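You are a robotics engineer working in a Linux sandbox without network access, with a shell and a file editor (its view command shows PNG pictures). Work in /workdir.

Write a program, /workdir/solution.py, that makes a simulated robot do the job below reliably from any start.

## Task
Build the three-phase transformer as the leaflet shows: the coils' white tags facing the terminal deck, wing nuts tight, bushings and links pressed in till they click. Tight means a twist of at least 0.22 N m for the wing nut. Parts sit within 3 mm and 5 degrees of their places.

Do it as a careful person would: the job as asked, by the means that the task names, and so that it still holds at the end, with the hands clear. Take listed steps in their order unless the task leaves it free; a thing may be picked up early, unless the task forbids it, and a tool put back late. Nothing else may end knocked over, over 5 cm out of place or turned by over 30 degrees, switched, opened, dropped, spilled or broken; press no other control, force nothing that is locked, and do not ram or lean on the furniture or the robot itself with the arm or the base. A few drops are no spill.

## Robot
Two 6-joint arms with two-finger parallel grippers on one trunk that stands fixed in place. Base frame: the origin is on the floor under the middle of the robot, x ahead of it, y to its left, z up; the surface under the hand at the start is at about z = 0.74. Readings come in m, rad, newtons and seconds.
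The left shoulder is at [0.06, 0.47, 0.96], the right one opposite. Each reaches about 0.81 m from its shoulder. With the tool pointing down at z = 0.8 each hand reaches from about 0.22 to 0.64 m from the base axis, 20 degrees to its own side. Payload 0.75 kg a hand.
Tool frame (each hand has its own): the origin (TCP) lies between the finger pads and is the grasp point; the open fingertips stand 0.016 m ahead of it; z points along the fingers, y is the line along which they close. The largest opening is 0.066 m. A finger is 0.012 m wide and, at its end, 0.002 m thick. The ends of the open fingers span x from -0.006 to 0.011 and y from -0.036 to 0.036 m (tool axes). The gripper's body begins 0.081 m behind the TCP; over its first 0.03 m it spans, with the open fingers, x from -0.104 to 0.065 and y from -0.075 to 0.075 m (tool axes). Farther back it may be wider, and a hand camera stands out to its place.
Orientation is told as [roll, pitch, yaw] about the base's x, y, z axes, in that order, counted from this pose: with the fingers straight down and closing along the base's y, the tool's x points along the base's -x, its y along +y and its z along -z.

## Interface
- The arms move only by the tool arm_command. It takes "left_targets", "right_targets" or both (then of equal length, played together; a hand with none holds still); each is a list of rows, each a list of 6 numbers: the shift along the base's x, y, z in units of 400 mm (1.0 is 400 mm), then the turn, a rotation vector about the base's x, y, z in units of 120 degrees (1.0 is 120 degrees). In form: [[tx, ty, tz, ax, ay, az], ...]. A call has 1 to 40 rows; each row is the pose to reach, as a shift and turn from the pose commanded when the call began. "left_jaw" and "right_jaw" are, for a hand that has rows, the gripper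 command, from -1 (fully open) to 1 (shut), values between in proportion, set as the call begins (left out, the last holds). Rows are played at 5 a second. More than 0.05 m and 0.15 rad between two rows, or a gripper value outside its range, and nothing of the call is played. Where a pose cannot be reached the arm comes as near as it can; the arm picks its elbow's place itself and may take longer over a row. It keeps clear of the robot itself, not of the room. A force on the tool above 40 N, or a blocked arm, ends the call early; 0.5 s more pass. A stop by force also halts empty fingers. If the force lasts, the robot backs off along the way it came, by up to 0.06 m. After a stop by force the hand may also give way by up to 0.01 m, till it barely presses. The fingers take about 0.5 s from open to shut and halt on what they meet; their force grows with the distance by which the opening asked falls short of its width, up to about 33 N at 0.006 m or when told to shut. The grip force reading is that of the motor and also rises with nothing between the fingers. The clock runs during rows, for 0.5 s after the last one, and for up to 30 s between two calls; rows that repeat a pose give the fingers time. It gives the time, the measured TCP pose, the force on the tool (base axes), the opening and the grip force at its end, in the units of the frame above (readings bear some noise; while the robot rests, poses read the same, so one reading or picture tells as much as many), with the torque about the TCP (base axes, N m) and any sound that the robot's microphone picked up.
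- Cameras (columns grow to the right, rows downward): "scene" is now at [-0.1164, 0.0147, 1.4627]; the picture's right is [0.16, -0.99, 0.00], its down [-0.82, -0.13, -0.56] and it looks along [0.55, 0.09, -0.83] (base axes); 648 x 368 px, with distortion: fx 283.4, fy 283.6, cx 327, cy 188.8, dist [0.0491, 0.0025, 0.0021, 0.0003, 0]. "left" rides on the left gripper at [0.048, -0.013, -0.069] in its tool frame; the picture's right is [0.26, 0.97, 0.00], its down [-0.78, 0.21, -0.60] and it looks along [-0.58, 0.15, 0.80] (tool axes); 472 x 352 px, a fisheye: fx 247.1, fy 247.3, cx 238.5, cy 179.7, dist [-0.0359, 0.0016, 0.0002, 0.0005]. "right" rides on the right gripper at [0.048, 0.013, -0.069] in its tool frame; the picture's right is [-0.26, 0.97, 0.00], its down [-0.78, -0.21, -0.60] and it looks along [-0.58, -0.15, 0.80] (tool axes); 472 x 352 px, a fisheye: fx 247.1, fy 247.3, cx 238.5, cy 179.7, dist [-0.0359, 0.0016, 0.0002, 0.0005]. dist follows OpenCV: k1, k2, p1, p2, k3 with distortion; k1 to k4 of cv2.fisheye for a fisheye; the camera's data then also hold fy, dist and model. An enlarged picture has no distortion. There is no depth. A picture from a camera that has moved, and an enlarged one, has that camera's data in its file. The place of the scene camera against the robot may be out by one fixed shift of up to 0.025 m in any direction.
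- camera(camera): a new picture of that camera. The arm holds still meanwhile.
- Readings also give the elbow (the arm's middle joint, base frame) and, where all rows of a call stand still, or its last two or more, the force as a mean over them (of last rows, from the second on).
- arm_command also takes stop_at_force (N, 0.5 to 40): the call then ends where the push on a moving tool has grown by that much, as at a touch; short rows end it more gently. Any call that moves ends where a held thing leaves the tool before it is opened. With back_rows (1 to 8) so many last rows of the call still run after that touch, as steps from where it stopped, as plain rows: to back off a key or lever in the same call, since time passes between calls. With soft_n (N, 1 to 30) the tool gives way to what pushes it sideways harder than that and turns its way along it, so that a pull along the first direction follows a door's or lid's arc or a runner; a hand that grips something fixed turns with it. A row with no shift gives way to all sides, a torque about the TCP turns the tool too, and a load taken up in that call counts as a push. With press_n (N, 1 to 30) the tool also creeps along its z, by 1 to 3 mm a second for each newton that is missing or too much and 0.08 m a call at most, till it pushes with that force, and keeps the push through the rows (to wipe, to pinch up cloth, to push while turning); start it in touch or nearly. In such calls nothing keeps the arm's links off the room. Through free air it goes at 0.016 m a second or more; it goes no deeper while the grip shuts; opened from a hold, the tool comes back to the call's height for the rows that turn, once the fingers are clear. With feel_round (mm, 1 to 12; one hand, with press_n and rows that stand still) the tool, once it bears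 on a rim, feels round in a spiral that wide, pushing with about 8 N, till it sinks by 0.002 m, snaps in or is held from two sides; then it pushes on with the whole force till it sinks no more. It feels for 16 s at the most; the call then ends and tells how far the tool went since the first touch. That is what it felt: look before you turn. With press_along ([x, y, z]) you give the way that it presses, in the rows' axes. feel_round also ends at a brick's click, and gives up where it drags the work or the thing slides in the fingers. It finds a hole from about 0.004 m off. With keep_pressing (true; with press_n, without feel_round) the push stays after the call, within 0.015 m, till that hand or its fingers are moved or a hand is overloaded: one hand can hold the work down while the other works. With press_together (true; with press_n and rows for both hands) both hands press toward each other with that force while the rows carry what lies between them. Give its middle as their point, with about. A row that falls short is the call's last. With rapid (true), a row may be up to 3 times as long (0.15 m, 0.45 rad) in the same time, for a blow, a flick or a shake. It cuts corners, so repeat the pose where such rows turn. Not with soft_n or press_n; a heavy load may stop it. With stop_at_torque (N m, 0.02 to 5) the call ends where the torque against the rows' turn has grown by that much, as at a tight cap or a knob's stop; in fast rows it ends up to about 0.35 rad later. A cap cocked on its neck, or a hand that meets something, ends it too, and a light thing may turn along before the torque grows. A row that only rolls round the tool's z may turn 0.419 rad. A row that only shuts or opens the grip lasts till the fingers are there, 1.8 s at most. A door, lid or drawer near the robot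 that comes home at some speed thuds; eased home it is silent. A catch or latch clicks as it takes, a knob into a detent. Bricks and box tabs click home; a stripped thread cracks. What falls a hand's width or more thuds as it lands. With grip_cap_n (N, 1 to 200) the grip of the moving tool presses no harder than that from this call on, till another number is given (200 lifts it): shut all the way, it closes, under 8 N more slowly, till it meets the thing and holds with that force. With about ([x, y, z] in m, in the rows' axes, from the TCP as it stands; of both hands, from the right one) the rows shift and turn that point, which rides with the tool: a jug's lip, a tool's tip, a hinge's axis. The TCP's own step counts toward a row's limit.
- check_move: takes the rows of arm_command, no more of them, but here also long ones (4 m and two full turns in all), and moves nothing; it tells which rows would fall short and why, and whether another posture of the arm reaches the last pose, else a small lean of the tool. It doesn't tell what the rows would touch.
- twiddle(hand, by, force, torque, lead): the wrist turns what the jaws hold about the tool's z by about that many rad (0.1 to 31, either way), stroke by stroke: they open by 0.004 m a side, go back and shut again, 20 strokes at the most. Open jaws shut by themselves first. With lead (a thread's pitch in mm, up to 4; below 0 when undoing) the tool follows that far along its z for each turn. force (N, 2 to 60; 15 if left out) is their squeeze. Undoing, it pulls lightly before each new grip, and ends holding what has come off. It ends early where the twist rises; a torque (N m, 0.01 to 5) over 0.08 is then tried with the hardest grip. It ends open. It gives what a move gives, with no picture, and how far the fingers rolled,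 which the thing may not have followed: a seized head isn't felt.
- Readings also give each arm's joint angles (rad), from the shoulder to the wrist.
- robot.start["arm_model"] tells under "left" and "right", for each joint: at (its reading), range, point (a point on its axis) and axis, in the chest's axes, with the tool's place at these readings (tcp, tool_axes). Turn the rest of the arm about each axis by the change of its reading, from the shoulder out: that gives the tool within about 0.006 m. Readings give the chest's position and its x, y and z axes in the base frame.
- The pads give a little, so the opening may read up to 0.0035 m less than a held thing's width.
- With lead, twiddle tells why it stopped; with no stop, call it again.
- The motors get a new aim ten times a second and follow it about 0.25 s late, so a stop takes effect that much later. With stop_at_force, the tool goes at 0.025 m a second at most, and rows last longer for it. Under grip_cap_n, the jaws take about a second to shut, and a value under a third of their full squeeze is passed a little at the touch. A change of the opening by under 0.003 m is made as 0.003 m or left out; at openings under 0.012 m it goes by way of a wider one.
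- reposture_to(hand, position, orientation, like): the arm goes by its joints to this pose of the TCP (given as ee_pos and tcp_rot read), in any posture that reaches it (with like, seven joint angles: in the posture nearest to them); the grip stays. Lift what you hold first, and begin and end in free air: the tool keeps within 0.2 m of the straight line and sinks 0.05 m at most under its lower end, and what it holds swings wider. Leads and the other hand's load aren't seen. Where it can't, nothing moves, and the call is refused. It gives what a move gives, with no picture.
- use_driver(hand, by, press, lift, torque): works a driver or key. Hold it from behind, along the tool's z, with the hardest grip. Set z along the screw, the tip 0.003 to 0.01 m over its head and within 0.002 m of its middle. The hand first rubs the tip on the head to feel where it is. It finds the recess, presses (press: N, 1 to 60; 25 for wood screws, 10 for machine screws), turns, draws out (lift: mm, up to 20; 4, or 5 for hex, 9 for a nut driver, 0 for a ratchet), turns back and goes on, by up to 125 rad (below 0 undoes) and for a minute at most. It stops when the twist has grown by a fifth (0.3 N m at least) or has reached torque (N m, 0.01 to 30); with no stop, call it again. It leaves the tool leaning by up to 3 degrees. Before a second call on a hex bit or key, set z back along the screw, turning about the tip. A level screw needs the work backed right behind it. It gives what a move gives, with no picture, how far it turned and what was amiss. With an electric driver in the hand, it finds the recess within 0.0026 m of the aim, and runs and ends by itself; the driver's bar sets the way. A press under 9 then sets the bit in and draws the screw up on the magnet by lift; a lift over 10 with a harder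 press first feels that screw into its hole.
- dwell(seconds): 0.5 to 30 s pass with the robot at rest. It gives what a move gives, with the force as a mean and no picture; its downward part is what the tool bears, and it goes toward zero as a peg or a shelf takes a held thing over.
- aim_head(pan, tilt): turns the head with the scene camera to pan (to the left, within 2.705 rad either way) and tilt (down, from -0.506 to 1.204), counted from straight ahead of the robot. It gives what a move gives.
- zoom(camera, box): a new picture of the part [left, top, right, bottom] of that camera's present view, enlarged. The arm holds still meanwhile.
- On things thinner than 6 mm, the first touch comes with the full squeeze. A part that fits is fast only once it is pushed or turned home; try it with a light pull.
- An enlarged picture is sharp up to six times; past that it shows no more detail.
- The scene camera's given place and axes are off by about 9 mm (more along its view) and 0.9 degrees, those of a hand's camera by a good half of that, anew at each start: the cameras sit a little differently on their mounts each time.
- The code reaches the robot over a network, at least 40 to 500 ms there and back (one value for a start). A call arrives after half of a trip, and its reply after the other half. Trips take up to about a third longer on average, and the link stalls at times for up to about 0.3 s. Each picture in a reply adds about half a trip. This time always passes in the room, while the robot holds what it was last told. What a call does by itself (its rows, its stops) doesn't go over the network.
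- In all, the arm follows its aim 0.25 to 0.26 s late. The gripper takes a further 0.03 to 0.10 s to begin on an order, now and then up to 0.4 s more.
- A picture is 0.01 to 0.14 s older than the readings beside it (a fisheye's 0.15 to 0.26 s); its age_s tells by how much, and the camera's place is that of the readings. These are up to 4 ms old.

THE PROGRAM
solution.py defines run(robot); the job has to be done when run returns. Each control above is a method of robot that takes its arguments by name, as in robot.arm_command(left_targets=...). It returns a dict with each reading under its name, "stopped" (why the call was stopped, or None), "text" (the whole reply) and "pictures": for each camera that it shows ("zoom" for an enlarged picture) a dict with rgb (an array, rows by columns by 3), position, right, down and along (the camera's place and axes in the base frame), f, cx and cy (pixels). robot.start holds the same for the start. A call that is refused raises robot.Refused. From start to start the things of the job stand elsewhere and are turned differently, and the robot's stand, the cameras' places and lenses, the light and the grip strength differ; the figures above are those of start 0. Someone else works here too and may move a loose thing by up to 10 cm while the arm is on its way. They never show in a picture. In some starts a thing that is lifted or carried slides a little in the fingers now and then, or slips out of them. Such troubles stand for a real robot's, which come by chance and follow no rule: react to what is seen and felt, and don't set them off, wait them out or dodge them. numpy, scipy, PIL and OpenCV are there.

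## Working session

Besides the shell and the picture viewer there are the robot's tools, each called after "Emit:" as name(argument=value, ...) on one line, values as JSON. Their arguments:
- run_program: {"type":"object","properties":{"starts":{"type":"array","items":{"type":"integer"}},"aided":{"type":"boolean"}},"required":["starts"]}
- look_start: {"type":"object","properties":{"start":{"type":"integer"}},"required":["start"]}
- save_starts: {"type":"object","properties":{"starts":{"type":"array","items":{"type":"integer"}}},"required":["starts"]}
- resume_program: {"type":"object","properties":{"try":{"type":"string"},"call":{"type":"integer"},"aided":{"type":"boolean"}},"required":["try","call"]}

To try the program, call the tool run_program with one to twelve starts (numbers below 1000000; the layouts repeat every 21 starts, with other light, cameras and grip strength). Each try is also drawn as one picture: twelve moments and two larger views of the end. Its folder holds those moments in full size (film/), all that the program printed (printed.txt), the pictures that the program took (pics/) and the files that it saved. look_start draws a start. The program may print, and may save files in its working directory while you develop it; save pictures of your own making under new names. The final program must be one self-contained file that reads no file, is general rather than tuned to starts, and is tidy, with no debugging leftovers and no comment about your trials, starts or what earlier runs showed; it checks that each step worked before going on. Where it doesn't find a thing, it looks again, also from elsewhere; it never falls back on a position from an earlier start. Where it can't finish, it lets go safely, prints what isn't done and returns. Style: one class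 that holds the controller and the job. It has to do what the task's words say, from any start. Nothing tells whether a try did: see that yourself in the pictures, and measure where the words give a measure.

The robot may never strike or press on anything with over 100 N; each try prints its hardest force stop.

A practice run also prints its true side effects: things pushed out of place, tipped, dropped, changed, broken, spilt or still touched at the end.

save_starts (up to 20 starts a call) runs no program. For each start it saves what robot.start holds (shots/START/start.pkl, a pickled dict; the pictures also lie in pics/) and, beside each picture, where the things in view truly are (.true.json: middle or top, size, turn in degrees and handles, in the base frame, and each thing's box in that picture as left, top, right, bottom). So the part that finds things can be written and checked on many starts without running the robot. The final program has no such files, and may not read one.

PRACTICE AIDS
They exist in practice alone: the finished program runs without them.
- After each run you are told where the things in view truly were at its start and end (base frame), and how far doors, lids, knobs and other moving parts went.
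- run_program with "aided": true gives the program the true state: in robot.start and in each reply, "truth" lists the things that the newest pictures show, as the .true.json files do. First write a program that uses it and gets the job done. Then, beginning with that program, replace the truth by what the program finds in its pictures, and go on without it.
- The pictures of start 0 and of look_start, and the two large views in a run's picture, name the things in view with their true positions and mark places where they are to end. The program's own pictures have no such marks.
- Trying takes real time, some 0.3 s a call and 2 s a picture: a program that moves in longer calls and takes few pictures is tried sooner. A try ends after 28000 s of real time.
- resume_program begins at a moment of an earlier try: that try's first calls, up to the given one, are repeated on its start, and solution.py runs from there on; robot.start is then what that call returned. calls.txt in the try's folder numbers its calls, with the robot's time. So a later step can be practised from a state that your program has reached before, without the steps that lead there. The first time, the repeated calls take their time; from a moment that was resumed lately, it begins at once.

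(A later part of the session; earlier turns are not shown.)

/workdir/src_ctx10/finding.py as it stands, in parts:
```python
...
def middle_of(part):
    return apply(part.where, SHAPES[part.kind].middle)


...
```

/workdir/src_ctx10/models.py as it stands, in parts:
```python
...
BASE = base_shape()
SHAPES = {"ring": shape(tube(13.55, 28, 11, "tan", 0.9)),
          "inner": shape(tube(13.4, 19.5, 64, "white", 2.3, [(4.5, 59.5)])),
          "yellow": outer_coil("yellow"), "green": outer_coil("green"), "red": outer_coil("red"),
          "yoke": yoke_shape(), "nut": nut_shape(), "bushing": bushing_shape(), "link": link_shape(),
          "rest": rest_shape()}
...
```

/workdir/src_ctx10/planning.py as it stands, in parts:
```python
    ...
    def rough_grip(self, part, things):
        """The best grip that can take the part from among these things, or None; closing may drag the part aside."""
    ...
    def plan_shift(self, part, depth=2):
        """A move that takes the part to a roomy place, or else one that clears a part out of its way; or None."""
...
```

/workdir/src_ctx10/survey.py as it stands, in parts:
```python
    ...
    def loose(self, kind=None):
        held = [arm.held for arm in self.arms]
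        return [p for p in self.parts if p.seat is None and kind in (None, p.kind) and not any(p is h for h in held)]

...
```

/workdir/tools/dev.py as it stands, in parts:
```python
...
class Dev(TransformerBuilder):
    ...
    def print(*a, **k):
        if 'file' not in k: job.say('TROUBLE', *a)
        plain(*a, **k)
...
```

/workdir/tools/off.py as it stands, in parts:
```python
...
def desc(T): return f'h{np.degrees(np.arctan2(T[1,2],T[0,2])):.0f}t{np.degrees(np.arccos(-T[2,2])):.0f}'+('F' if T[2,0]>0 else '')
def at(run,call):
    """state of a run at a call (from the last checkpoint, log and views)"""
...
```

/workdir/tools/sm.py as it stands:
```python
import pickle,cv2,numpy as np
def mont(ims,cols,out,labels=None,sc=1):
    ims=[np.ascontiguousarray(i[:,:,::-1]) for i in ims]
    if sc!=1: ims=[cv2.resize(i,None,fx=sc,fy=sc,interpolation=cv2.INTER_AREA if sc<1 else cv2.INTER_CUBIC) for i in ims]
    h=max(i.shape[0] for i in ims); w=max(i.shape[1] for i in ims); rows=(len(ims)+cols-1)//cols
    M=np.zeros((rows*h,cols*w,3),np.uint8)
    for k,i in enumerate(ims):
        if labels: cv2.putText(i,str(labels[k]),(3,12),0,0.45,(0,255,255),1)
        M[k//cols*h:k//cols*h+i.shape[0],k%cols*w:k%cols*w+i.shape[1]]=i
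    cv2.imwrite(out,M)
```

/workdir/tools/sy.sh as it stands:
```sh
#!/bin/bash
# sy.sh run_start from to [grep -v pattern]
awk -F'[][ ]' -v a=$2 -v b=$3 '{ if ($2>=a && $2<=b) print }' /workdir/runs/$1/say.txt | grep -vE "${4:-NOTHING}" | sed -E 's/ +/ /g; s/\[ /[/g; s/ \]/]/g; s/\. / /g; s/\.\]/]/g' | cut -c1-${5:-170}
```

```bash
cd /workdir && cat src/planning.py
```

```text
    # ------------------------------------------------------------ planning

    def open_seats(self, kinds=KIT):
        return [place for place in self.seats if place.kind in kinds and not any(p.seat is place for p in self.parts)]

    def station(self, part, where, rise=LIFT, copies=None, release=None):
        """What every grip of each arm costs with the part at this pose and raised by so much; reach alone, as yet."""
        tools = where @ (KIT[part.kind].copies if copies is None else copies)[:, None] @ grips_of(part.kind).tools
        costs = np.array([awkwardness(hand, tools) + awkwardness(hand, pose(rise * Z) @ tools) for hand in SIDE]) / 2
        burdens = np.array([burden(arm, part.kind, tools) for arm in self.arms])
        costs += 0.3 * burdens if release or rise < HOVER else np.where(burdens < 1, burdens, np.inf)
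        costs = np.where(tools[..., 2, 2] < -0.2, costs + (release.cost if release else 0), np.inf)
        return SimpleNamespace(where=where, rise=rise, release=release, tools=tools, costs=costs, least=costs.min(1),
                               checked=set())

    def seat_stations(self, part, place):
        return [self.station(part, pose(way.gap * Z) @ self.base @ way.where, place.rise + HOVER - way.gap, place.copies,
                             way) for way in place.releases]

    def threaded(self, part):
        """Whether the part is on its limb, stud or pin already, and turned about right."""
        if part.perch is None:
            return False
        error = inverse(self.base @ part.perch.where) @ part.where
        return error[2, 3] < part.perch.mouth - 0.002 and (part.kind not in COILS or error[0, 0] > 0.85)

    def lift_for(self, part):
        """How far the part has to rise before it can be moved on."""
        if part.perch is None:
            return LIFT
        return max((self.base @ part.perch.where - part.where)[2, 3] + part.perch.rise, 0) + HOVER

    def crowding(self, arm, things, tool, width, rise=LIFT):
        """The cost of how near the hand comes to things as it closes in, lets go or lifts there."""
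        least = 0.007
        stops = [(tool @ pose(-back * Z), min(width + 0.008, WIDEST)) for back in (0, 0.02, STAND_OFF)]
        stops += [(pose(height * Z) @ tool, width) for height in np.linspace(0, rise, int(rise / 0.025) + 2)[1:]]
        for stop, opening in stops:
            least, above = self.room(arm, solve_arm(arm.hand, stop), opening, things, least)
            if least < 0 or above < -0.0005 or np.isinf(awkwardness(arm.hand, stop, 0.05)):
                return np.inf
        return 2.5 * (1 - least / 0.007) ** 2

    def cheapest(self, part, ways):
        """The first move of the cheapest of these chains of stations, or None."""
        grips, things = grips_of(part.kind), self.things(part)
        extra = grips.costs + self.doubts[part.kind]
        while True:
            legs = [[a.least + b.least + extra for a, b in zip(way, way[1:])] for way in ways]
            totals = [sum(leg.min() + RELAY_COST for leg in way) for way in legs]
            ways = [way for way, total in zip(ways, totals) if total < np.inf]
            if not ways:
                return None
            legs = [leg for leg, total in zip(legs, totals) if total < np.inf]
            best = int(np.argmin([total for total in totals if total < np.inf]))
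            chosen, settled = [], True
            for i, leg in enumerate(legs[best]):
                side, grip = np.unravel_index(np.argmin(leg), leg.shape)
                for place in ways[best][i:i + 2]:
                    copy = np.argmin(place.costs[side, :, grip])
                    arm, tool, width = self.arms[side], place.tools[copy, grip], grips.widths[grip]
                    chosen.append((arm, tool, grip))
                    if (side, copy, grip) not in place.checked:
                        place.checked.add((side, copy, grip))
                        place.costs[side, copy, grip] += self.crowding(arm, things, tool, width, place.rise)
                        place.least[side, grip], settled = place.costs[side, :, grip].min(), False
            if settled:
                (arm, take, grip), end = chosen[0], ways[best][1]
                return SimpleNamespace(cost=min(totals), part=part, arm=arm, take=take, put=chosen[1][1], grip=grip,
                                       width=grips.widths[grip], aside=0.0, end=end.where, release=end.release, stroke=None)

    def table_room(self, part, ends, things):
        """How far the part would lie from these things and from the table's edge, at each of many poses."""
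        free = self.top.copy()
        for body, where in things:
            cv2.fillConvexPoly(free, cv2.convexHull(cells_of(apply(where, body.corners))[:, ::-1]), 0)
        cells = cells_of(skin_of(part.kind, 0.012) @ np.swapaxes(ends[..., :3, :3], -1, -2) + ends[..., None, :3, 3])
        return cv2.distanceTransform(free, cv2.DIST_L2, 3)[cells[..., 0], cells[..., 1]].min(-1) * CELL

    def landings(self, part, lie, yaws, effort=lambda ends: 0.0):
        """Some poses, unlike each other, in which the part has room to lie this way on the table, and their costs."""
        grid = np.array(list(product(np.arange(0.28, 0.57, 0.02), np.arange(-0.56, 0.57, 0.02), yaws)))
        centred = pose(-apply(lie, SHAPES[part.kind].middle) * [1, 1, 0]) @ grounded(part.kind, lie)
        ends = pose(grid * [1, 1, 0], spin(2, grid[:, 2])) @ centred
        room = self.table_room(part, ends, self.things(part) + self.reserved)
        costs = 25 * np.maximum(0.07 - room, 0) + np.abs(grid[:, :2] - (0.4, 0)).sum(1) + effort(ends)
        costs[(room < 0.012) | (np.linalg.norm(grid[:, :2] - middle_of(part)[:2], axis=1) < 0.04)] = np.inf
        found = []
        while len(found) < min(6 * len(yaws), 72) and costs.min() < np.inf:
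            best = np.argmin(costs)
            found.append((costs[best], ends[best]))
            apart = grid - grid[best]
            costs[(np.linalg.norm(apart[:, :2], axis=1) < 0.1) & (np.abs(wrap(apart[:, 2])) < 0.4)] = np.inf
        return found

    def plan(self, part, place):
        """How to bring the part to its seat or, by way of the table, nearer to it; None if there is no way."""
        start = self.station(part, part.where, 0.001 if self.threaded(part) else self.lift_for(part))
        goals = self.seat_stations(part, place)
        direct = self.cheapest(part, [(start, goal) for goal in goals])
        if self.threaded(part) or direct and direct.cost < 2 * RELAY_COST:
            return direct
        relays, upended = [], part.kind in COILS and part.where[2, 2] < -0.5
        for up in [-X] if upended else KIT[part.kind].ups:
            if upended or up[2] > 0.9 or ((part.where @ KIT[part.kind].copies)[:, 2, :3] @ up).max() > 0.9:
                yaws = np.arange(0, 2 * np.pi / (len(KIT[part.kind].copies) if up[2] > 0.9 else 1) - 0.01, np.pi / 6)
                relays += [self.station(part, end) for _, end in self.landings(part, resting(part.kind, up, Z, 0.0), yaws)]
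        if upended:
            return self.cheapest(part, list(product([start], relays)))
        return self.cheapest(part, [(start, goal) for goal in goals] + list(product([start], relays, goals)))

    def rough_offers(self, arm, part, by_wall):
        """Many tool poses of any slant that pinch the part, or a hollow part's wall: cost, pose and width of each."""
        top, count, tools = apply(part.where, SHAPES[part.kind].corners)[:, 2].max(), 40000, np.zeros((0, 4, 4))
        for _ in range(25):
            yaw, roll, tilt = self.random.uniform((-np.pi, -0.6, -1.3), (np.pi, 0.6, 1.3), (count, 3)).T
            axes = spin(2, yaw) @ spin(0, roll) @ spin(1, tilt) @ DOWN
            pads = middle_of(part) + self.random.uniform(-0.012, 0.012, (count, 3))
            pads += axes[:, :, 1] * self.random.choice((-1, 1), (count, 1)) * by_wall * WALLS.get(part.kind, 0)
            pads[:, 2] = self.random.uniform(max(top - 0.02, TABLE + 0.003), top, count)
            drawn = pose(pads - axes @ (0.0025, 0, 0.01), axes)
            tools = np.concatenate([tools, drawn[np.isfinite(awkwardness(arm.hand, drawn))]])
            if len(tools) > 6000:
                break
        offers = []
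        for batch in np.split(tools, np.arange(500, len(tools), 500)):
            batch, widths, costs = rough_pinches(batch, part, 0.014 if by_wall else 1)
            costs += (awkwardness(arm.hand, batch) + awkwardness(arm.hand, pose(LIFT * Z) @ batch)) / 2 + by_wall
            loads = burden(arm, part.kind, batch)
            costs += np.where(loads < (1 if part.kind == "yoke" else 2.5), 0.5 * loads, np.inf)
            offers += [offer for offer in zip(costs, batch, widths) if offer[0] < np.inf]
        return sorted(offers, key=lambda offer: offer[0])

    def rough_grip(self, part, things):
        """The best grip that can take the part from among these things, or None; closing may drag the part aside."""
        best, itself = SimpleNamespace(cost=np.inf), [(SHAPES[part.kind], part.where)]
        for by_wall, arm in product((False, True)[:1 + (part.kind in WALLS)], self.arms):
            offers = self.rough_offers(arm, part, by_wall) if best.cost > 3 * by_wall else []
            for (cost, tool, width), aside in product(offers, ASIDES):
                cost, tool, span = cost + 60 * abs(aside), tool @ pose(aside * Y), width + 2 * abs(aside)
                if cost >= best.cost or span > 0.0595:
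                    continue
                touch = -min(self.room(arm, solve_arm(arm.hand, tool), min(span + 0.008, WIDEST), itself, 0.001))
                if touch < (0.0035 if by_wall else 0.0005):
                    cost += 500 * max(touch, 0) + self.crowding(arm, things, tool, span)
                    if cost < best.cost:
                        best = SimpleNamespace(cost=cost, part=part, arm=arm, take=tool, grip=None, width=width,
                                               aside=aside, release=None, stroke=None)
        return best if best.cost < np.inf else None

    def choose_spot(self, move, lie):
        """Complete a move that ends on the table, with the part lying this way; None if there is no room.

        Where the shoulder cannot raise the part, the move is left to the other joints.
        """
        part, arm, things = move.part, move.arm, self.things(move.part)
        hold = inverse(part.where) @ move.take @ pose(-move.aside * Y)
        shoulder = solve_arm(arm.hand, move.take)[1] if burden(arm, part.kind, move.take) >= 1 else -np.inf

        def effort(ends):
            puts = ends @ hold
            costs = (awkwardness(arm.hand, puts) + awkwardness(arm.hand, pose(LIFT * Z) @ puts)) / 2
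            return np.where(solve_arm(arm.hand, puts)[:, 1] > shoulder, costs + burden(arm, part.kind, puts), np.inf)

        goals = np.min([goal.least for goal in self.seat_stations(part, self.open_seats([part.kind])[0])], 0)
        offers, least = [], np.inf
        for cost, end in self.landings(part, lie, np.arange(24) * np.pi / 12, effort):
            onward = self.station(part, end).least
            offers.append((cost + min((onward + goals).min(), 2 * RELAY_COST + onward.min(), 4 * RELAY_COST), end))
        for cost, end in sorted(offers, key=lambda offer: offer[0]):
            if cost < least:
                cost += self.crowding(arm, things, pose(0.001 * Z) @ end @ hold, move.width)
                if cost < least:
                    least, move.end, move.put = cost, end, end @ hold
        return move if least < np.inf else None

    def touch_offers(self, arm, part):
        """Many tool poses that set both fingertips on the part's flat top: cost, pose and opening of each."""
        body, middle, count = SHAPES[part.kind], middle_of(part), 60000
        corners = apply(part.where, body.corners)
        spots = self.random.uniform(corners.min(0), corners.max(0), (count, 3))
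        spots[:, 2] = corners[:, 2].max()
        yaw, tilt, openings = self.random.uniform((-np.pi, -1.2, 0.004), (np.pi, 1.2, 0.045), (count, 3)).T
        axes = aimed(yaw, tilt)
        edges = np.where(tilt[:, None] > 0, (0.0075, 0, 0.016), (-0.0025, 0, 0.016))
        tools = pose(spots + 0.002 * Z - np.einsum("nij,nj->ni", axes, edges), axes)
        costs = awkwardness(arm.hand, tools) + 40 * np.linalg.norm((spots - middle)[:, :2], axis=1) - 15 * openings
        costs += 8 * np.maximum(np.abs(tilt) - 0.7, 0)
        good = np.nonzero(np.isfinite(costs))[0]
        for side, probe in product((-0.5, 0.5), (X, -X, Y, -Y)):
            tips = spots[good] + side * openings[good, None] * axes[good, :, 1] + 0.003 * probe - 0.0015 * Z
            good = good[hidden(middle + 5 * Z, tips, body, part.where, 0.0)]
        return [(costs[i], arm, tools[i], openings[i]) for i in good]

    def remoteness(self, part, things):
        """For shifts of the part on a centimetre grid: how much sliding is then left before it lies handy."""
        shifts = np.stack(np.meshgrid(SLIDE_GRID, SLIDE_GRID, [0.0], indexing="ij"), -1)[:, :, 0]
        fixed, room = (self.table_room(part, pose(shifts) @ part.where, these) for these in (things, self.things(part)))
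        reach = np.min([np.linalg.norm((middle_of(part) + shifts - SHOULDER[hand])[..., :2], axis=-1) for hand in SIDE], 0)
        toll = np.where(fixed > 0, np.where(room > 0.004, 0.01, 0.025), 1.0)
        left = 6 * np.maximum(reach - (0.47 if part.kind == "yoke" else 0.55), 0) + 4 * np.maximum(0.03 - room, 0) + toll
        for _ in SLIDE_GRID:
            left = np.minimum(left, cv2.erode(left, cv2.getStructuringElement(cv2.MORPH_CROSS, (3, 3))) + toll)
        return left

    def plan_slide(self, part, things):
        """The best way to slide the part between these things toward a handier place, or None."""
        strokes = spin(2, np.arange(24) * np.pi / 12)[:, None, :, 0] * np.arange(16)[:, None] * 0.01
        room = self.table_room(part, pose(strokes) @ part.where, things)
        cells = ((strokes[..., :2] - SLIDE_GRID[0]) / 0.01).round().astype(int)
        left = self.remoteness(part, self.standing(part))[cells[..., 0], cells[..., 1]]
        offers = sorted((offer for arm in self.arms for offer in self.touch_offers(arm, part)), key=lambda offer: offer[0])
        moves, itself = [], [(SHAPES[part.kind], part.where)]
        for cost, arm, tool, opening in offers[:600]:
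            cost += self.crowding(arm, things, tool, opening)
            if np.isinf(cost) or self.room(arm, solve_arm(arm.hand, tool), opening, itself, 0.001)[0] < 0:
                continue
            fine = (room >= min(room[0, 0], 0.006)) & np.isfinite(awkwardness(arm.hand, pose(strokes) @ tool))
            while True:
                gains = (left[0, 0] - left) * np.logical_and.accumulate(fine, 1)
                way, last = np.unravel_index(np.argmax(gains), gains.shape)
                clear = [self.room(arm, q, opening, things, 0.002)[0] > 0
                         for q in solve_arm(arm.hand, pose(strokes[way, 1:last + 1]) @ tool)]
                if all(clear):
                    break
                fine[way, 1 + clear.index(False)] = False
            moves.append(SimpleNamespace(cost=cost + 4.5 - 12 * gains.max(), gain=gains.max(), part=part, arm=arm, take=tool,
                                         grip=None, width=opening, release=None, stroke=strokes[way, last]))
            if len(moves) == 12:
                break
        return min((move for move in moves if move.gain > 0.015), key=lambda move: move.cost, default=None)

    def standing(self, part):
        """The things that are not to be moved out of this part's way."""
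        movable = [p.where for p in self.loose() if p.kind != "rest" and p.perch is None]
        return [thing for thing in self.things(part) if not any(thing[1] is where for where in movable)]

    def free_up(self, part, things):
        """The best move that lifts or slides the part from among these things to a roomier place, or None."""
        lift = self.rough_grip(part, things)
        lift = lift and self.choose_spot(lift, part.where)
        if part.perch or lift and lift.cost < 3 and part.kind != "yoke":
            return lift
        slid = self.plan_slide(part, things)
        return slid if slid and (not lift or slid.cost < lift.cost or part.kind == "yoke") else lift

    def plan_shift(self, part, depth=2):
        """A move that takes the part to a roomy place, or else one that clears a part out of its way; or None."""
        move = self.free_up(part, self.things(part))
        wanted = None if move or depth == 0 else self.free_up(part, self.standing(part))
        if not wanted:
            return move
        shifts = [pose()] if wanted.stroke is None else pose(np.linspace(0, wanted.stroke, 12))
        others = [p for p in self.loose() if p is not part and p.kind != "rest" and p.perch is None]
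        for shift, other in product(shifts, others):
            thing = [(SHAPES[other.kind], other.where)]
            if (np.isinf(self.crowding(wanted.arm, thing, shift @ wanted.take, wanted.width))
                    or wanted.stroke is not None and self.table_room(part, shift @ part.where, thing) < 0.008):
                self.reserved = [(SHAPES[part.kind], ahead @ part.where) for ahead in shifts]
                move, self.reserved = self.plan_shift(other, depth - 1), []
                return move
        return None

    def next_move(self, place):
        """The best move toward filling this seat, or None."""
        for part in self.loose():
            part.where = rocked(part.kind, part.where, [0.0])[0]
            lowered = grounded(part.kind, part.where)
            part.where = lowered if (part.where - lowered)[2, 3] < 0.004 else part.where
        parts = [part for part in self.loose() if part.perch is place] or self.loose(place.kind)
        moves = [move for move in (self.plan(part, place) for part in parts) if move]
        moves = moves or [move for move in (self.plan_shift(part) for part in parts if not self.threaded(part)) if move]
        return min(moves, key=lambda move: move.cost, default=None)

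    def hemmed_in(self, part):
        """Whether the parts that go onto the base before this one would make it hard to take."""
        order = [place.kind for place in self.seats]
        coming = [(SHAPES[place.kind], self.base @ place.where) for place in self.seats[:order.index(part.kind)]]
        if np.linalg.norm(middle_of(part) - self.base[:3, 3]) > 0.2:
            return False
        later = self.rough_grip(part, self.fixtures + [(BASE, self.base)] + coming)
        return later is None or later.cost > 3
```

```bash
cd /workdir/tools && cat sq.sh; cat dev.py | head -150 | cut -c1-200
```

```text
#!/bin/bash
# compact one-paragraph log: sq.sh run from to [grep -v pattern]
/workdir/tools/sy.sh $1 $2 $3 "${4:-NOTHING}" 130 | sed -E 's/^\[([0-9]+) (v[0-9]+) [0-9]+s\] (MOVE|INSPECT|TROUBLE)/\n[\1 \2] \3/; s/^\[[0-9]+ (v[0-9]+) [0-9]+s\] (part|load|seat|nut)/\1 \2/; s/^\[[0-9]+ v[0-9]+ [0-9]+s\] //; s/glide True err/g/; s/robot: arm_command//; s/ w ([0-9.]+)$/ w\1/' | awk '/^\[/{printf "\n"} NF{printf "%s; ", $0}' | fold -w 1200; echo


# ================================================================ DEV ONLY
import pickle, time, os
np.set_printoptions(suppress=True, linewidth=200, precision=2)


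_refine = refine


def refine(views, body, *a, **k):
    r = _refine(views, body, *a, **k)
    for v in views:
        if hasattr(v, 'fits') and len(v.fits) < 80:
            v.fits.append(([n for n, b in SHAPES.items() if b is body] + ['base' if body is BASE else 'x'])[0:1] + [r.where, r.score, r.support])
    return r


class Dev(TransformerBuilder):
    def __init__(s, robot):
        s.out = open('say.txt', 'w'); s.n = 0; s.log = []; s.views = []; s.last = robot.start; s.t0 = time.time()
        super().__init__(robot)

    def call(s, name, **k):
        r = super().call(name, **k); s.n += 1
        if 'left_ee_pos' in r: s.last = r
        if 'truth' in r: s.truth = r['truth']
        extra = [l for l in r['text'].split('\n') if not l.startswith(('left', 'right', 'time', 'chest', 'head', 'stops so far')) and name not in ('zoom', 'camera')]
        if extra or r.get('stopped'): s.say('   robot:', name, extra, r.get('stopped') or '')
        s.log.append(dict(n=s.n, name=name, args=k, motors=[a.motors for a in s.arms], reply={a: b for a, b in r.items() if a not in ('pictures', 'text', 'truth')}))
        return r

    def say(s, *a): print(f"[{s.n} v{len(s.views) - 1} {s.last['time']:.0f}s]", *a, flush=True, file=s.out)

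    def glide(s, arm, goal, *a, **k):
        ok = super().glide(arm, goal, *a, **k); m = offset(s.tool(arm), goal, goal[:3, 3]) * 1000
        s.say('     glide', ok, 'err', m[:3].round(1), m[3:].round(), 'F', arm.force.round(), 'w', round(arm.opening * 1000, 1)); return ok

    def travel(s, *a, **k):
        ok = super().travel(*a, **k)
        if not ok: s.say('  travel failed')
        return ok

    def sight_part(s, arm, part, *a):
        r = super().sight_part(arm, part, *a); m = offset(r.where, part.where, middle_of(part))
        s.say('   part', part.kind, f'{r.score:.2f}/{r.count}', (m[:3] * 1000).round(1), np.degrees(m[3:]).round(1)); return r

    def sight_load(s, arm, *a):
        g = arm.grip; ok = super().sight_load(arm, *a); m = offset(arm.grip, g, apply(g, SHAPES[arm.held.kind].middle))
        s.say('   load', ok, round(max(f[2] for f in s.views[-1]['fits']), 2), len(s.views[-1]['fits']), (m[:3] * 1000).round(1), np.degrees(m[3:]).round(1)); return ok

    def sight_seat(s, arm, place):
        b = super().sight_seat(arm, place); f = s.views[-1]['fits'][-1]; m = offset(f[1], s.base, apply(s.base @ place.where, (0, 0, place.mouth)))
        s.say('   seat', f'{f[2]:.2f}/{f[3]:.0f}', (m[:3] * 1000).round(1), np.degrees(m[3:]).round(1)); return b

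    def press(s, arm, goal, forces, *a, **k):
        s.say('    press from', round(s.height(arm, goal) * 1000, 1)); s.ref = goal
        w = super().press(arm, goal, forces, *a, **k); s.say('    press', w, 'to', round(s.height(arm, goal) * 1000, 1)); return w

    def follow(s, arm, path, press=0.0, **k):
        r = super().follow(arm, path, press=press, **k)
        if press > 0.9 and (k.get('rest') or len(path) == 3):
            m = offset(s.tool(arm), s.ref, s.ref[:3, 3]) * 1000; s.say('       push', press, m[:3].round(1), m[3:].round(), 'F', arm.force.round(), 'w', round(arm.opening * 1000, 1))
        return r

    def lower(s, arm):
        s.say('TROUBLE lower'); super().lower(arm)

    def put_away(s, arm):
        s.say('  put away, strength', round(arm.strength, 1)); super().put_away(arm)

    def carry_out(s, m, place=None):
        s.checkpoint()
        if m.stroke is not None:
            s.say('MOVE', m.part.kind, m.arm.hand, 'slide', f'{m.cost:.1f}', (middle_of(m.part) * 1000).round(), desc(m.take), (m.stroke * 1000).round(), f'w{m.width*1000:.0f} gain {m.gain:.2f}'); s.r
            return super().carry_out(m, place)
        s.say('MOVE', m.part.kind, m.arm.hand, 'rough' if m.grip is None else f'seat d{m.release.gap*1000:.0f} L{m.release.lean}' if m.release else 'relay', f'{m.cost:.1f}', (middle_of(m.part) * 1000)
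        return super().carry_out(m, place)

    def set_jaws(s, arm, opening):
        super().set_jaws(arm, opening)
        if opening == 0: s.say('     shut w', round(arm.opening * 1000, 1), 'g', s.last[arm.hand + '_gripper_force'], 'T', arm.torque)

    def best_stroke(s, *a):
        s.checkpoint('nut on'); r = super().best_stroke(*a); s.say('   sweep', r[0].hand, round(np.degrees(r[1][0] - r[1][-1])), [desc(r[2][i]) for i in (0, len(r[2]) // 2, -1)]); return r

    def sight_nut(s, arm, nut):
        ok = super().sight_nut(arm, nut); s.say('    nut', ok, round(max(f[2] for f in s.views[-1]['fits']), 2), 'yaw', round(np.degrees(np.arctan2(nut.where[1, 0], nut.where[0, 0]))) % 180, 'z', roun

    def stroke(s, arm, tools, pivot, low):
        n = s.n; s.twists = []; r = super().stroke(arm, tools, pivot, low)
        s.say('    stroke', len(tools) * 6 - 6, 'tight', r, 'twists', np.array(list(dict.fromkeys(np.round(s.twists, 2)))), 'calls', s.n - n, 'dz', round(s.height(arm, tools[0]) * 1000, 1)); return r

    def twist(s, *a):
        t = super().twist(*a); s.twists.append(t); return t

    def true_of(s, kind, near):
        T = [t for t in getattr(s, 'truth', []) if dict(green='green outer', yellow='yellow outer', red='red outer').get(kind, kind) in t['name'] and np.linalg.norm(np.array(t['centre']) - near) < 0.0
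        return [('TRUE', [round(c * 1000) for c in t['centre']], t['yaw'], t.get('tilt')) for t in T]

    def inspect(s, place, part=None):
        ok = super().inspect(place, part); home = s.base @ place.where; p = [p for p in s.parts if p.perch is place]
        m = offset(p[-1].where, home, middle_of(p[-1])) if p else np.zeros(6)
        s.say('INSPECT', place.kind, ok, round(max(f[2] for f in s.views[-1]['fits']), 2), (m[:3] * 1000).round(1), np.degrees(m[3:]).round(1), s.true_of(place.kind, apply(home, SHAPES[place.kind].mid

    def look_round(s, arm, part):
        s.say('TROUBLE look round', part.kind); super().look_round(arm, part)

    def survey(s):
        super().survey(); s.say('SURVEY missing', [k for k in KIT if s.missing(k)])

    def search(s, kinds):
        n = len(s.views); super().search(kinds)
        if len(s.views) > n: s.say('SEARCH', len(s.views) - n, 'missing', [k for k in KIT if s.missing(k)])

    def recover(s, place):
        s.tries = getattr(s, 'tries', 0) + 1; super().recover(place)
        if s.tries > 3: raise RuntimeError('dev: enough tries')

    def fill(s, place):
        s.tries = 0
        if place.kind == 'nut' and s.open_seats(['yoke']): return
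        try: super().fill(place)
        except RuntimeError as e:
            s.say('GAVE UP', place.kind, e)
            if any(a.held for a in s.arms): raise

    def peek(s, point, r=0.06): return s.scene_view(np.asarray(point) + r * CUBE)

    def keep(s, view, camera):
        s.views.append(dict(n=s.n, camera=camera, rgb=cv2.imencode('.png', (np.clip(view.rgb, 0, 1) * 255).astype(np.uint8))[1], where=view.where, f=view.f, centre=view.centre,
                            base=s.base, tools=[s.tool(a) for a in s.arms], openings=[a.opening for a in s.arms], held=[(a.held.kind, a.grip) if a.held else None for a in s.arms],
                            parts=[dict(kind=p.kind, where=p.where) for p in s.parts]))
        view.fits = s.views[-1]['fits'] = []
        return view

    def scene_view(s, *a, **k): return s.keep(super().scene_view(*a, **k), 'scene')

    def hand_view(s, arm, *a, **k): return s.keep(super().hand_view(arm, *a, **k), arm.hand)

    def checkpoint(s, label=''):
        state = {k: v for k, v in vars(s).items() if k not in ('robot', 'troubles', 'log', 'views', 'last', 'out', 'n', 'truth')}
        pickle.dump(state, open(f'ckpt_{s.n}.pkl', 'wb')); label and s.say('checkpoint', label)

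    def restore(s, path):
        vars(s).update(pickle.load(open('/workdir/runs/' + path, 'rb'))); s.reserved = []; s.t0 = time.time()
        if 'left_ee_pos' in s.robot.start: s.take_readings(s.robot.start)

    def finish(s):
        pickle.dump(s.log, open('log.pkl', 'wb')); pickle.dump(s.views, open('views.pkl', 'wb')); s.say('real', round(time.time() - s.t0))
```

```bash
cd /workdir && grep -n "MOVE\|TROUBLE" runs/027_start0/say.txt | cut -c1-240 | head -40; cat tools/off.py
```

```text
2:[58 v25 116s] MOVE yellow left rough 0.7 [601. 120. 766.] h-6t52F h159t52F [340. 340. 740.] w55 a0 M11.6/12.2
15:[76 v30 185s] MOVE ring right seat d15 L0 3.7 [349. 108. 746.] h105t55 h-0t55 [566. -85. 789.] w56 a0 M10.2/12.2
31:[98 v36 268s] MOVE ring left seat d0 L0 2.7 [421. 233. 746.] h60t54 h-75t55 [567. -17. 774.] w56 a0 M8.4/12.2
53:[124 v43 319s] MOVE ring left relay 5.0 [504. 274. 746.] h126t5F h120t5F [340.   0. 740.] w56 a0 M8.9/12.2
67:[141 v48 348s] MOVE ring right seat d0 L0 2.5 [341.  -2. 746.] h165t25 h75t25 [ 566. -153.  774.] w56 a0 M10.1/12.2
87:[166 v55 402s] MOVE inner left relay 5.1 [503. 184. 772.] h-36t5 h-60t5 [340.   0. 740.] w39 a0 M10.2/12.2
100:[182 v60 429s] MOVE inner right seat d0 L0 2.6 [341.   1. 772.] h-29t35F h15t35F [566. -85. 785.] w39 a0 M11.0/12.2
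120:[207 v66 484s] MOVE inner left seat d0 L0 2.9 [453. 412. 772.] h135t45F h-60t45F [567. -17. 785.] w39 a0 M9.6/12.2
139:[231 v73 531s] MOVE inner left relay 5.0 [627. 265. 772.] h-14t26 h-45t25 [340.   0. 740.] w39 a0 M10.8/12.2
152:[247 v78 558s] MOVE inner right seat d0 L0 2.5 [342.  -1. 772.] h46t25 h45t25 [ 566. -153.  785.] w39 a0 M9.7/12.2
169:[269 v85 607s] MOVE green left relay 5.3 [544. 398. 768.] h-49t5 h-45t5 [340.   0. 740.] w58 a0 M9.8/12.2
182:[285 v90 635s] MOVE green right seat d0 L0 2.8 [341.  -1. 768.] h135t35F h75t35F [566. -85. 785.] w58 a0 M10.9/12.2
204:[312 v97 689s] MOVE yellow left seat d0 L0 3.1 [340. 341. 768.] h62t45F h-30t45F [567. -17. 785.] w58 a0 M6.6/12.2
213:[322 v100 710s] TROUBLE yellow: the part slipped out of the fingers
216:[333 v108 721s] MOVE yellow left rough 0.5 [222. 342. 768.] h130t47F h70t47F [405. 107. 769.] w55 a0 M6.5/12.2
225:[343 v111 753s] TROUBLE yellow: the part slipped out of the fingers
228:[354 v119 763s] MOVE yellow left relay 5.6 [342.  83. 769.] h-10t17F h75t75 [400. 320. 740.] w58 a0 M9.0/12.2
241:[371 v124 802s] MOVE yellow left seat d0 L0 3.0 [400. 321. 769.] h-120t47F h-60t45F [567. -17. 785.] w58 a0 M8.2/12.2
259:[393 v131 847s] TROUBLE red: no part is within reach
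261:[401 v139 847s] MOVE red left slide 8.1 [641. -18. 769.] h-62t58 [  0. 150.   0.] w5 gain 0.15
272:[415 v142 918s] MOVE red left slide 6.3 [640. -19. 769.] h-58t49F [  0. 150.   0.] w6 gain 0.15
283:[429 v145 955s] TROUBLE red: no part is within reach
286:[440 v153 996s] TROUBLE red: no part is within reach
288:[448 v161 996s] TROUBLE red: no part is within reach
293:[458 v171 996s] MOVE yoke right seat d0 L0 3.8 [ 520. -483.  751.] h82t45 h90t45 [566. -85. 852.] w24 a0 M11.2/12.2
333:[507 v187 1130s] MOVE nut right seat d0 L0 2.7 [ 619. -279.  748.] h8t25 h-0t65F [567. -17. 873.] w36 a0 M9.4/12.2
473:[782 v220 1574s] MOVE nut right seat d0 L0 3.0 [ 358. -444.  748.] h-32t14 h105t75F [ 566. -153.  873.] w36 a0 M4.9/12.2
559:[988 v240 1931s] MOVE bushing right seat d0 L0 2.7 [ 533. -322.  753.] h102t38F h-30t55 [502. -84. 762.] w26 a0 M8.9/12.2
584:[1017 v246 1985s] MOVE bushing right seat d0 L0 2.8 [ 367. -128.  753.] h-10t29F h-0t65 [502. -16. 762.] w26 a0 M7.7/12.2
686:[1123 v268 2125s] MOVE bushing right relay 6.7 [ 626. -208.  753.] h77t16 h-131t16 [ 353. -123.  753.] w26 a0 M10.7/12.2
700:[1140 v273 2157s] MOVE bushing right seat d0 L0 2.7 [ 338. -102.  753.] h-80t38F h90t55 [ 502. -152.  762.] w26 a0 M9.6/12.2
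737:[1180 v281 2219s] MOVE link right seat d0 L0 2.7 [ 595. -415.  747.] h73t34F h-0t55 [468. -50. 772.] w36 a0 M9.2/12.2
840:[1289 v301 2360s] MOVE link right seat d0 L0 3.0 [ 399. -221.  747.] h59t16F h-0t75 [ 468. -118.  772.] w36 a0 M6.7/12.2
876:[1329 v314 2416s] TROUBLE Not done: red
"""offline planner harness: s=offline(k) gives a builder with the surveyed layout k"""
import os,sys,subprocess,pickle,time
src=''
for f in 'head kin shapes vision models consts grips finding control survey planning handling mounting job'.split():
    if os.path.exists(f'/workdir/src/{f}.py'): src+=open(f'/workdir/src/{f}.py').read()+'\n\n'
open('/tmp/offsrc.py','w').write(src); exec(compile(src,'/tmp/offsrc.py','exec'))
from sm import mont
np.set_printoptions(suppress=True,linewidth=170,precision=3)
def offline(k):
    st=pickle.load(open(f'/workdir/shots/{k}/start.pkl','rb')); s=TransformerBuilder(SimpleNamespace(start=st,Refused=KeyError))
    s.base,P,s.top=pickle.load(open(f'/workdir/v/lay{k}.pkl','rb')); s.fixtures=[PLATFORM,(LEAFLET,s.base)]
    s.parts=[SimpleNamespace(kind=p.kind,where=resting(p.kind,KIT[p.kind].ups[0],middle_of(p),np.arctan2(p.where[1,0],p.where[0,0])),seat=None,perch=None) for p in P]
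    return s
def desc(T): return f'h{np.degrees(np.arctan2(T[1,2],T[0,2])):.0f}t{np.degrees(np.arccos(-T[2,2])):.0f}'+('F' if T[2,0]>0 else '')
def at(run,call):
    """state of a run at a call (from the last checkpoint, log and views)"""
    import glob; d=f'/workdir/runs/{run}/'; n=max(k for k in (int(f.split('_')[-1][:-4]) for f in glob.glob(d+'ckpt_*')) if k<=call)
    s=TransformerBuilder.__new__(TransformerBuilder); vars(s).update(pickle.load(open(d+f'ckpt_{n}.pkl','rb'))); s.reserved=[]
    if n<call:
        L=pickle.load(open(d+'log.pkl','rb')); V=[v for v in pickle.load(open(d+'views.pkl','rb')) if v['n']<=call][-1]
        s.take_readings([e['reply'] for e in L[:call] if 'left_ee_pos' in e['reply']][-1])
        for a,h in zip(s.arms,V['held']):
            if h: a.held=min(s.loose(h[0]),key=lambda p:np.linalg.norm(p.where[:3,3]-s.tool(a)[:3,3])); a.grip=h[1]
    return s
```

```bash
cd /workdir && sed -n 1,3p runs/027_start0/say.txt | cut -c1-200; sed -n 259,292p runs/027_start0/say.txt | cut -c1-200; grep -n "MOVE red" runs/026_start0/say.txt runs/025_start0/say.txt | cut -c1-200; cd tools; python - <<'E' 2>&1 | tail -20
from off import *
s=at('027_start0',58)
for p in s.loose():
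    if np.linalg.norm(middle_of(p) - s.base[:3, 3]) < 0.2 and p.kind!='rest':
        order = [place.kind for place in s.seats]
        coming = [(SHAPES[place.kind], s.base @ place.where) for place in s.seats[:order.index(p.kind)]]
        l=s.rough_grip(p, s.fixtures + [(BASE, s.base)] + coming)
        n=s.plan_shift(p)
        print(p.kind, middle_of(p), l and (l.cost,desc(l.take),l.arm.hand,l.width), '| now', n and (n.part.kind,n.cost,desc(n.take),n.stroke,n.width))
E
```

```text
[58 v25 116s] SURVEY missing []
[58 v25 116s] MOVE yellow left rough 0.7 [601. 120. 766.] h-6t52F h159t52F [340. 340. 740.] w55 a0 M11.6/12.2
[62 v26 160s]    part yellow 0.79/221 [-4.1 -0.8 -0.2] [ 0.3 -0.5 -1.6]
[393 v131 847s] TROUBLE red: no part is within reach
[401 v139 847s] SURVEY missing []
[401 v139 847s] MOVE red left slide 8.1 [641. -18. 769.] h-62t58 [  0. 150.   0.] w5 gain 0.15
[404 v140 903s]    part red 0.56/205 [-1.7 -0.4 -1.3] [ 1.7 -0.4 -0. ]
[405 v140 905s]      glide True err [ 2.5  1.6 -1.5] [0. 2. 6.] F [-5.  3.  2.] w 5.3
[406 v141 905s]    part red 0.47/197 [-1.   0.1  0.3] [-0.1 -0.2 -0. ]
[407 v141 907s]      glide True err [0.5 0.4 1.3] [ 5. -4.  1.] F [-6.  3.  2.] w 5.3
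[408 v141 908s]      glide True err [ 0.2 -1.5  0.3] [-5. -5. -6.] F [-5.  3.  3.] w 5.3
[409 v141 910s]        push 12.16 [-3.2 -2.1 -2.8] [-4.  0. -7.] F [-2.  1. 11.] w 5.3
[410 v141 911s]        push 12.16 [  9.   33.3 -28.8] [27. 24. 27.] F [ 2. -0.  0.] w 5.3
[413 v141 916s]      glide True err [ 1.2 -0.9 -0.3] [-2.  1.  0.] F [ 6. -2. -2.] w 5.3
[414 v141 918s]      glide True err [-1.9 -1.4 -0.1] [-2. -5. -4.] F [ 7. -4. -2.] w 5.3
[415 v142 918s]    part red 0.63/208 [ -3.8 -35.8  -0.4] [ 0.4 -0.2 -2.7]
[415 v142 918s] MOVE red left slide 6.3 [640. -19. 769.] h-58t49F [  0. 150.   0.] w6 gain 0.15
[418 v143 940s]    part red 0.68/137 [-2.8  0.8 -3. ] [-1.8 -0.   0.8]
[419 v143 942s]      glide True err [ 0.7 -0.1  0.4] [-1. -0.  1.] F [-7.  4.  2.] w 5.3
[420 v144 942s]    part red 0.64/119 [-0.5 -0.  -0.2] [-0.2  0.2 -0. ]
[421 v144 945s]      glide True err [-0.2  0.8  0.2] [-0.  1. -0.] F [-7.  4.  1.] w 5.3
[422 v144 946s]      glide True err [ 1.5 -0.5  0.1] [-3.  1.  3.] F [-7.  4.  2.] w 5.3
[423 v144 947s]        push 12.16 [-5.7 -0.8 -5.1] [ -1.  12. -14.] F [-1.  1. 12.] w 5.3
[424 v144 948s]        push 12.16 [  3.1  34.8 -34.6] [39. 48. 16.] F [ 2. -2. -0.] w 5.3
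[427 v144 953s]      glide True err [-0.5 -0.9 -1.2] [ 0.  4. -1.] F [ 2. -0. -2.] w 5.3
[428 v144 955s]      glide True err [-0.5 -1.5  0.3] [-3. -7. -1.] F [ 7. -4. -2.] w 5.3
[429 v145 955s]    part red 0.75/201 [  1.3 -36.8  -0.1] [ 0.4 -0.3  0.2]
[429 v145 955s] TROUBLE red: no part is within reach
[431 v145 989s]      glide True err [-0.6 -0.7 -0.2] [-4.  2. -3.] F [ 6. -4. -2.] w 21.3
[440 v153 996s] SURVEY missing []
[440 v153 996s] TROUBLE red: no part is within reach
[448 v161 996s] SURVEY missing []
[448 v161 996s] TROUBLE red: no part is within reach
[456 v169 996s] SURVEY missing []
[456 v169 996s] GAVE UP red dev: enough tries
[457 v170 996s] INSPECT green True 0.72 [0.4 0.6 0.3] [ 0.1  0.3 -1.1] [('TRUE', [570, -80, 813], -91.0, 0)]
[458 v171 996s] INSPECT yellow True 0.86 [ 0.3  0.4 -0.8] [ 0.   0.4 -0.4] [('TRUE', [569, -12, 813], -90.0, 0)]
runs/026_start0/say.txt:2:[58 v25 116s] MOVE red left slide 5.8 [641. -18. 766.] h-54t50 [ 0. 80.  0.] w6 gain 0.08
runs/026_start0/say.txt:268:[453 v167 917s] MOVE red left rough 3.8 [634.  16. 769.] h-60t52 h30t52 [386.  10. 768.] w50 a0 M12.9/12.2
runs/026_start0/say.txt:278:[472 v177 961s] MOVE red left rough 3.9 [639.  16. 770.] h-55t58 h-160t58 [272.  36. 770.] w59 a0 M12.8/12.2
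runs/026_start0/say.txt:295:[498 v190 1020s] MOVE red right seat d0 L0 2.5 [326.  39. 768.] h70t25 h45t25 [ 566. -153.  785.] w58 a0 M10.7/12.2
runs/025_start0/say.txt:236:[355 v113 738s] MOVE red left slide 5.7 [641. -18. 769.] h-54t68 [  0. 150.   0.] w6 gain 0.15
runs/025_start0/say.txt:240:[360 v115 769s] MOVE red left slide 5.0 [636. -15. 769.] h-62t50F [  0. 150.   0.] w6 gain 0.19
runs/025_start0/say.txt:242:[363 v116 805s] MOVE red left slide 5.7 [637. -18. 770.] h-58t67 [  0. 150.   0.] w9 gain 0.14
runs/025_start0/say.txt:244:[366 v117 836s] MOVE red left rough 9.7 [637. -17. 769.] h-57t63F h-132t63F [381.   0. 741.] w24 a0 M13.0/12.2
runs/025_start0/say.txt:251:[388 v134 910s] MOVE red left slide 5.8 [637. -19. 768.] h-58t63 [  0. 150.   0.] w7 gain 0.14
runs/025_start0/say.txt:255:[393 v136 975s] MOVE red left slide 4.9 [638. -17. 769.] h-56t59 [  0. 150.   0.] w6 gain 0.14
bushing [ 0.626 -0.208  0.753] (np.float64(0.30660029106215214), 'h61t25', 'right', np.float32(0.026875732)) | now ('bushing', np.float64(0.2666753717137734), 'h47t13F', None, np.float32(0.026255324))
red [ 0.641 -0.018  0.766] None | now ('yellow', np.float64(0.639674978098386), 'h-8t40F', None, np.float32(0.057520643))
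```

```bash
cd /workdir/tools && ./sq.sh 027_start6 295 400 | cut -c1-1200 | head -60
```

```text
push 6 [1.1 -0 20.6] [0 -6 -3] F [11 -13 4] w38.4; press False to 20.4; g [0.2 2 -3.6] [12 5 2] F [3 -5 -3] w56.4; 
[302 v84] INSPECT inner True 0.66 [0.3 -0.3 1] [0.1 -0.5 -0] [('TRUE', [570, -48, 817], -142.0, 0)]; 
[302 v84] MOVE green left rough 1.7 [783 320 769] h0t50 h-105t50 [300 -199 741] w57 a0 M13.2/12.2; v85 part green 0.74/227 [-5 0.9 -1.2] [0.3 -0.5 -0.6]; g [-1.3 -4.2 -0.5] [-3 0 -3] F [-6 3 1] w66.0; v86 part green 0.61/228 [-0.3 -0 0.1] [0.1 -0 0.8]; g [-0.5 -2.1 -0.4] [-1 -4 -2] F [-3 1 2] w66.0; shut w 57.7 g 33.0 T [-0.06 0.14 0.07]; g [11.6 -3 -4] [3 3 -2] F [-5 2 -2] w57.7; v87 load True 0.57 8 [0.6 1 1] [1.6 0.3 1.3]; travel failed; 
[311 v87] TROUBLE green: no way to the free place; put away, strength 12.2; travel failed; put away, strength 12.2; travel failed; 
[311 v87] TROUBLE lower; g [0.9 -0.1 6] [-1 -11 1] F [-6 2 -1] w57.5; g [-0.8 1.9 3.7] [0 -0 -2] F [8 -2 -2] w66.0; g [-1.1 1.4 1.3] [-1 -3 5] F [5 -2 -3] w66.0; SURVEY missing []; 
[325 v95] MOVE green left rough 1.8 [791 318 774] h-2t53 h-32t53 [420 -160 740] w58 a0 M13.1/12.2; v96 part green 0.69/229 [4 0.1 -6.2] [-0.2 -0.1 0.2]; g [-1 -0.7 -0.7] [-4 -5 -5] F [-6 2 1] w66.0; v97 part green 0.57/230 [0 0.2 -0.7] [-0 0.2 -0.1]; g [0.8 -0.1 0.2] [-2 4 4] F [-7 1 2] w66.0; shut w 57.7 g 33.4 T [-0.05 0.1 0.03]; g [6 -0.3 -16] [6 12 -1] F [-4 1 -4] w57.7; g [4.7 -1.3 0.9] [1 -2 -1] F [-2 0 -3] w57.7; v98 load True 0.59 8 [0.7 0.8 0] [-0 0.4 -0]; travel failed; 
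[335 v98] TROUBLE green: no way to the free place; put away, strength 12.2; put away, strength 12.2; 
[335 v98] TROUBLE lower; glide False err [-0 0 36] [0 0 0] F [-2 0 -3] w57.7; g [0.8 3.3 15.6] [-5 -13 5] F [8 -2 -2] w66.0; g [1.9 1.4 1.2] [-1 4 5] F [6 -2 -2] w66.0; SURVEY missing []; 
[348 v106] MOVE green left rough 1.6 [787 342 769] h3t58 h-102t58 [300 -199 741] w57 a0 M13.1/12.2; v107 part green 0.64/234 [-5.9 -1.1 -1.6] [0.2 -0.5 1]; g [1.4 1.6 0.3] [2 -3 2] F [-4 1 2] w66.0; v108 part green 0.56/231 [0.6 1.4 0.5] [-0.1 0.7 -0]; g [1.1 -1.7 0.1] [-7 -1 -2] F [-4 2 3] w66.0; shut w 57.3 g 32.5 T [-0.1 0.07 0.08]; g [11.7 -1.7 -10.3] [3 8 -4] F [-4 2 -4] w57.3; g [3.2 0.1 -1.6] [1 1 3] F [-3 1 -4] w57.3; v109 load True 0.56 8 [0.8 1.3 0.2] [0 -0.7 0.1]; travel failed; 
[358 v109] TROUBLE green: no way to the free place; put away, strength 12.2; v110 load True 0.52 10 [-0 -0.1 -0.5] [0.1 -0 -0.2]; g [-0.2 0.2 4.8] [-1 -2 4] F [-0 -1 -2] w57.3; g [1.6 -1.8 1.1] [-6 -6 2] F [-3 2 -1] w57.3; g [3.8 -1.6 1.8] [-5 -3 -4] F [-4 7 1] w66.0; v111 part green 0.68/233 [0.2 -0.2 0.4] [-0.6 0.4 0.3]; glide False err [15.2 35.2 -23.6] [0 0 0] F [-4 7 2] w66.0; glide False err [9.1 21.1 -14.2] [0 0 0] F [-4 7 2] w66.0; SURVEY missing []; 
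[375 v119] MOVE green left seat d0 L0 3.8 [502 198 769] h-75t35F h-75t35F [579 22 785] w58 a0 M9.6/12.2; v120 part green 0.69/194 [-0.4 -1.1 -3] [0.7 -0.2 -1.9]; g [2.3 2.4 1.3] [-1 -3 6] F [-3 1 1] w66.0; v121 part green 0.65/140 [-0.2 -0.2 -0.3] [-1.1 0 0.2]; g [-0.6 0.3 0.2] [2 -1 -2] F [-3 1 1] w66.0; shut w 57.0 g 33.1 T [0 0.07 -0.02]; g [1.9 -1.4 0.2] [-3 -5 2] F [1 -1 -6] w57.0; v122 load True 0.58 8 [0.4 -0.8 -0.4] [2.7 -0 0.8]; v123 load True 0.61 8 [-0.2 0.8 0] [-2.1 -0.7 -1.1]; g [0.8 0.9 -11.1] [9 13 -4] F [-0 -0 -2] w57.0; v124 load True 0.61 8 [0.1 -0.8 -0.2] [1.9 0 1.1]; v125 seat 0.56/251 [-0.6 0.5 -0.3] [0.3 -0.3 -0.3]; g [-0.1 -2.9 5.6] [-9 -6 1] F [-5 4 -3] w57.0; g [-0.9 -1.8 -4] [3 1 -3] F [-6 3 -1] w57.0; g [-0.3 -1.8 -4.1] [2 3 -6] F [5 -3 2] w57.0; g [0.8 -2.7 5.9] [-12 1 -1] F [1 -1 4] w57.0; press from 62.9; push 3 [-2 -0.3 62.7] [-4 -1 -11] F [9 -6 3] w57.0; push 6 [-2.4 -0.3 62.5] [1 -5 -13] F [6 -5 4] w57.0; press False to 62.6; g [-2.8 0.5 -8.1] [6 9 -8] F [3 -3 -3] w57.0; v126 load True 0.56 8 [0.1 0.7 0] [-1.6 0 -1]; v127 seat 0.65/263 [-0.8 1.7 -1.3] [-0.1 -0.1 -0]; 
```

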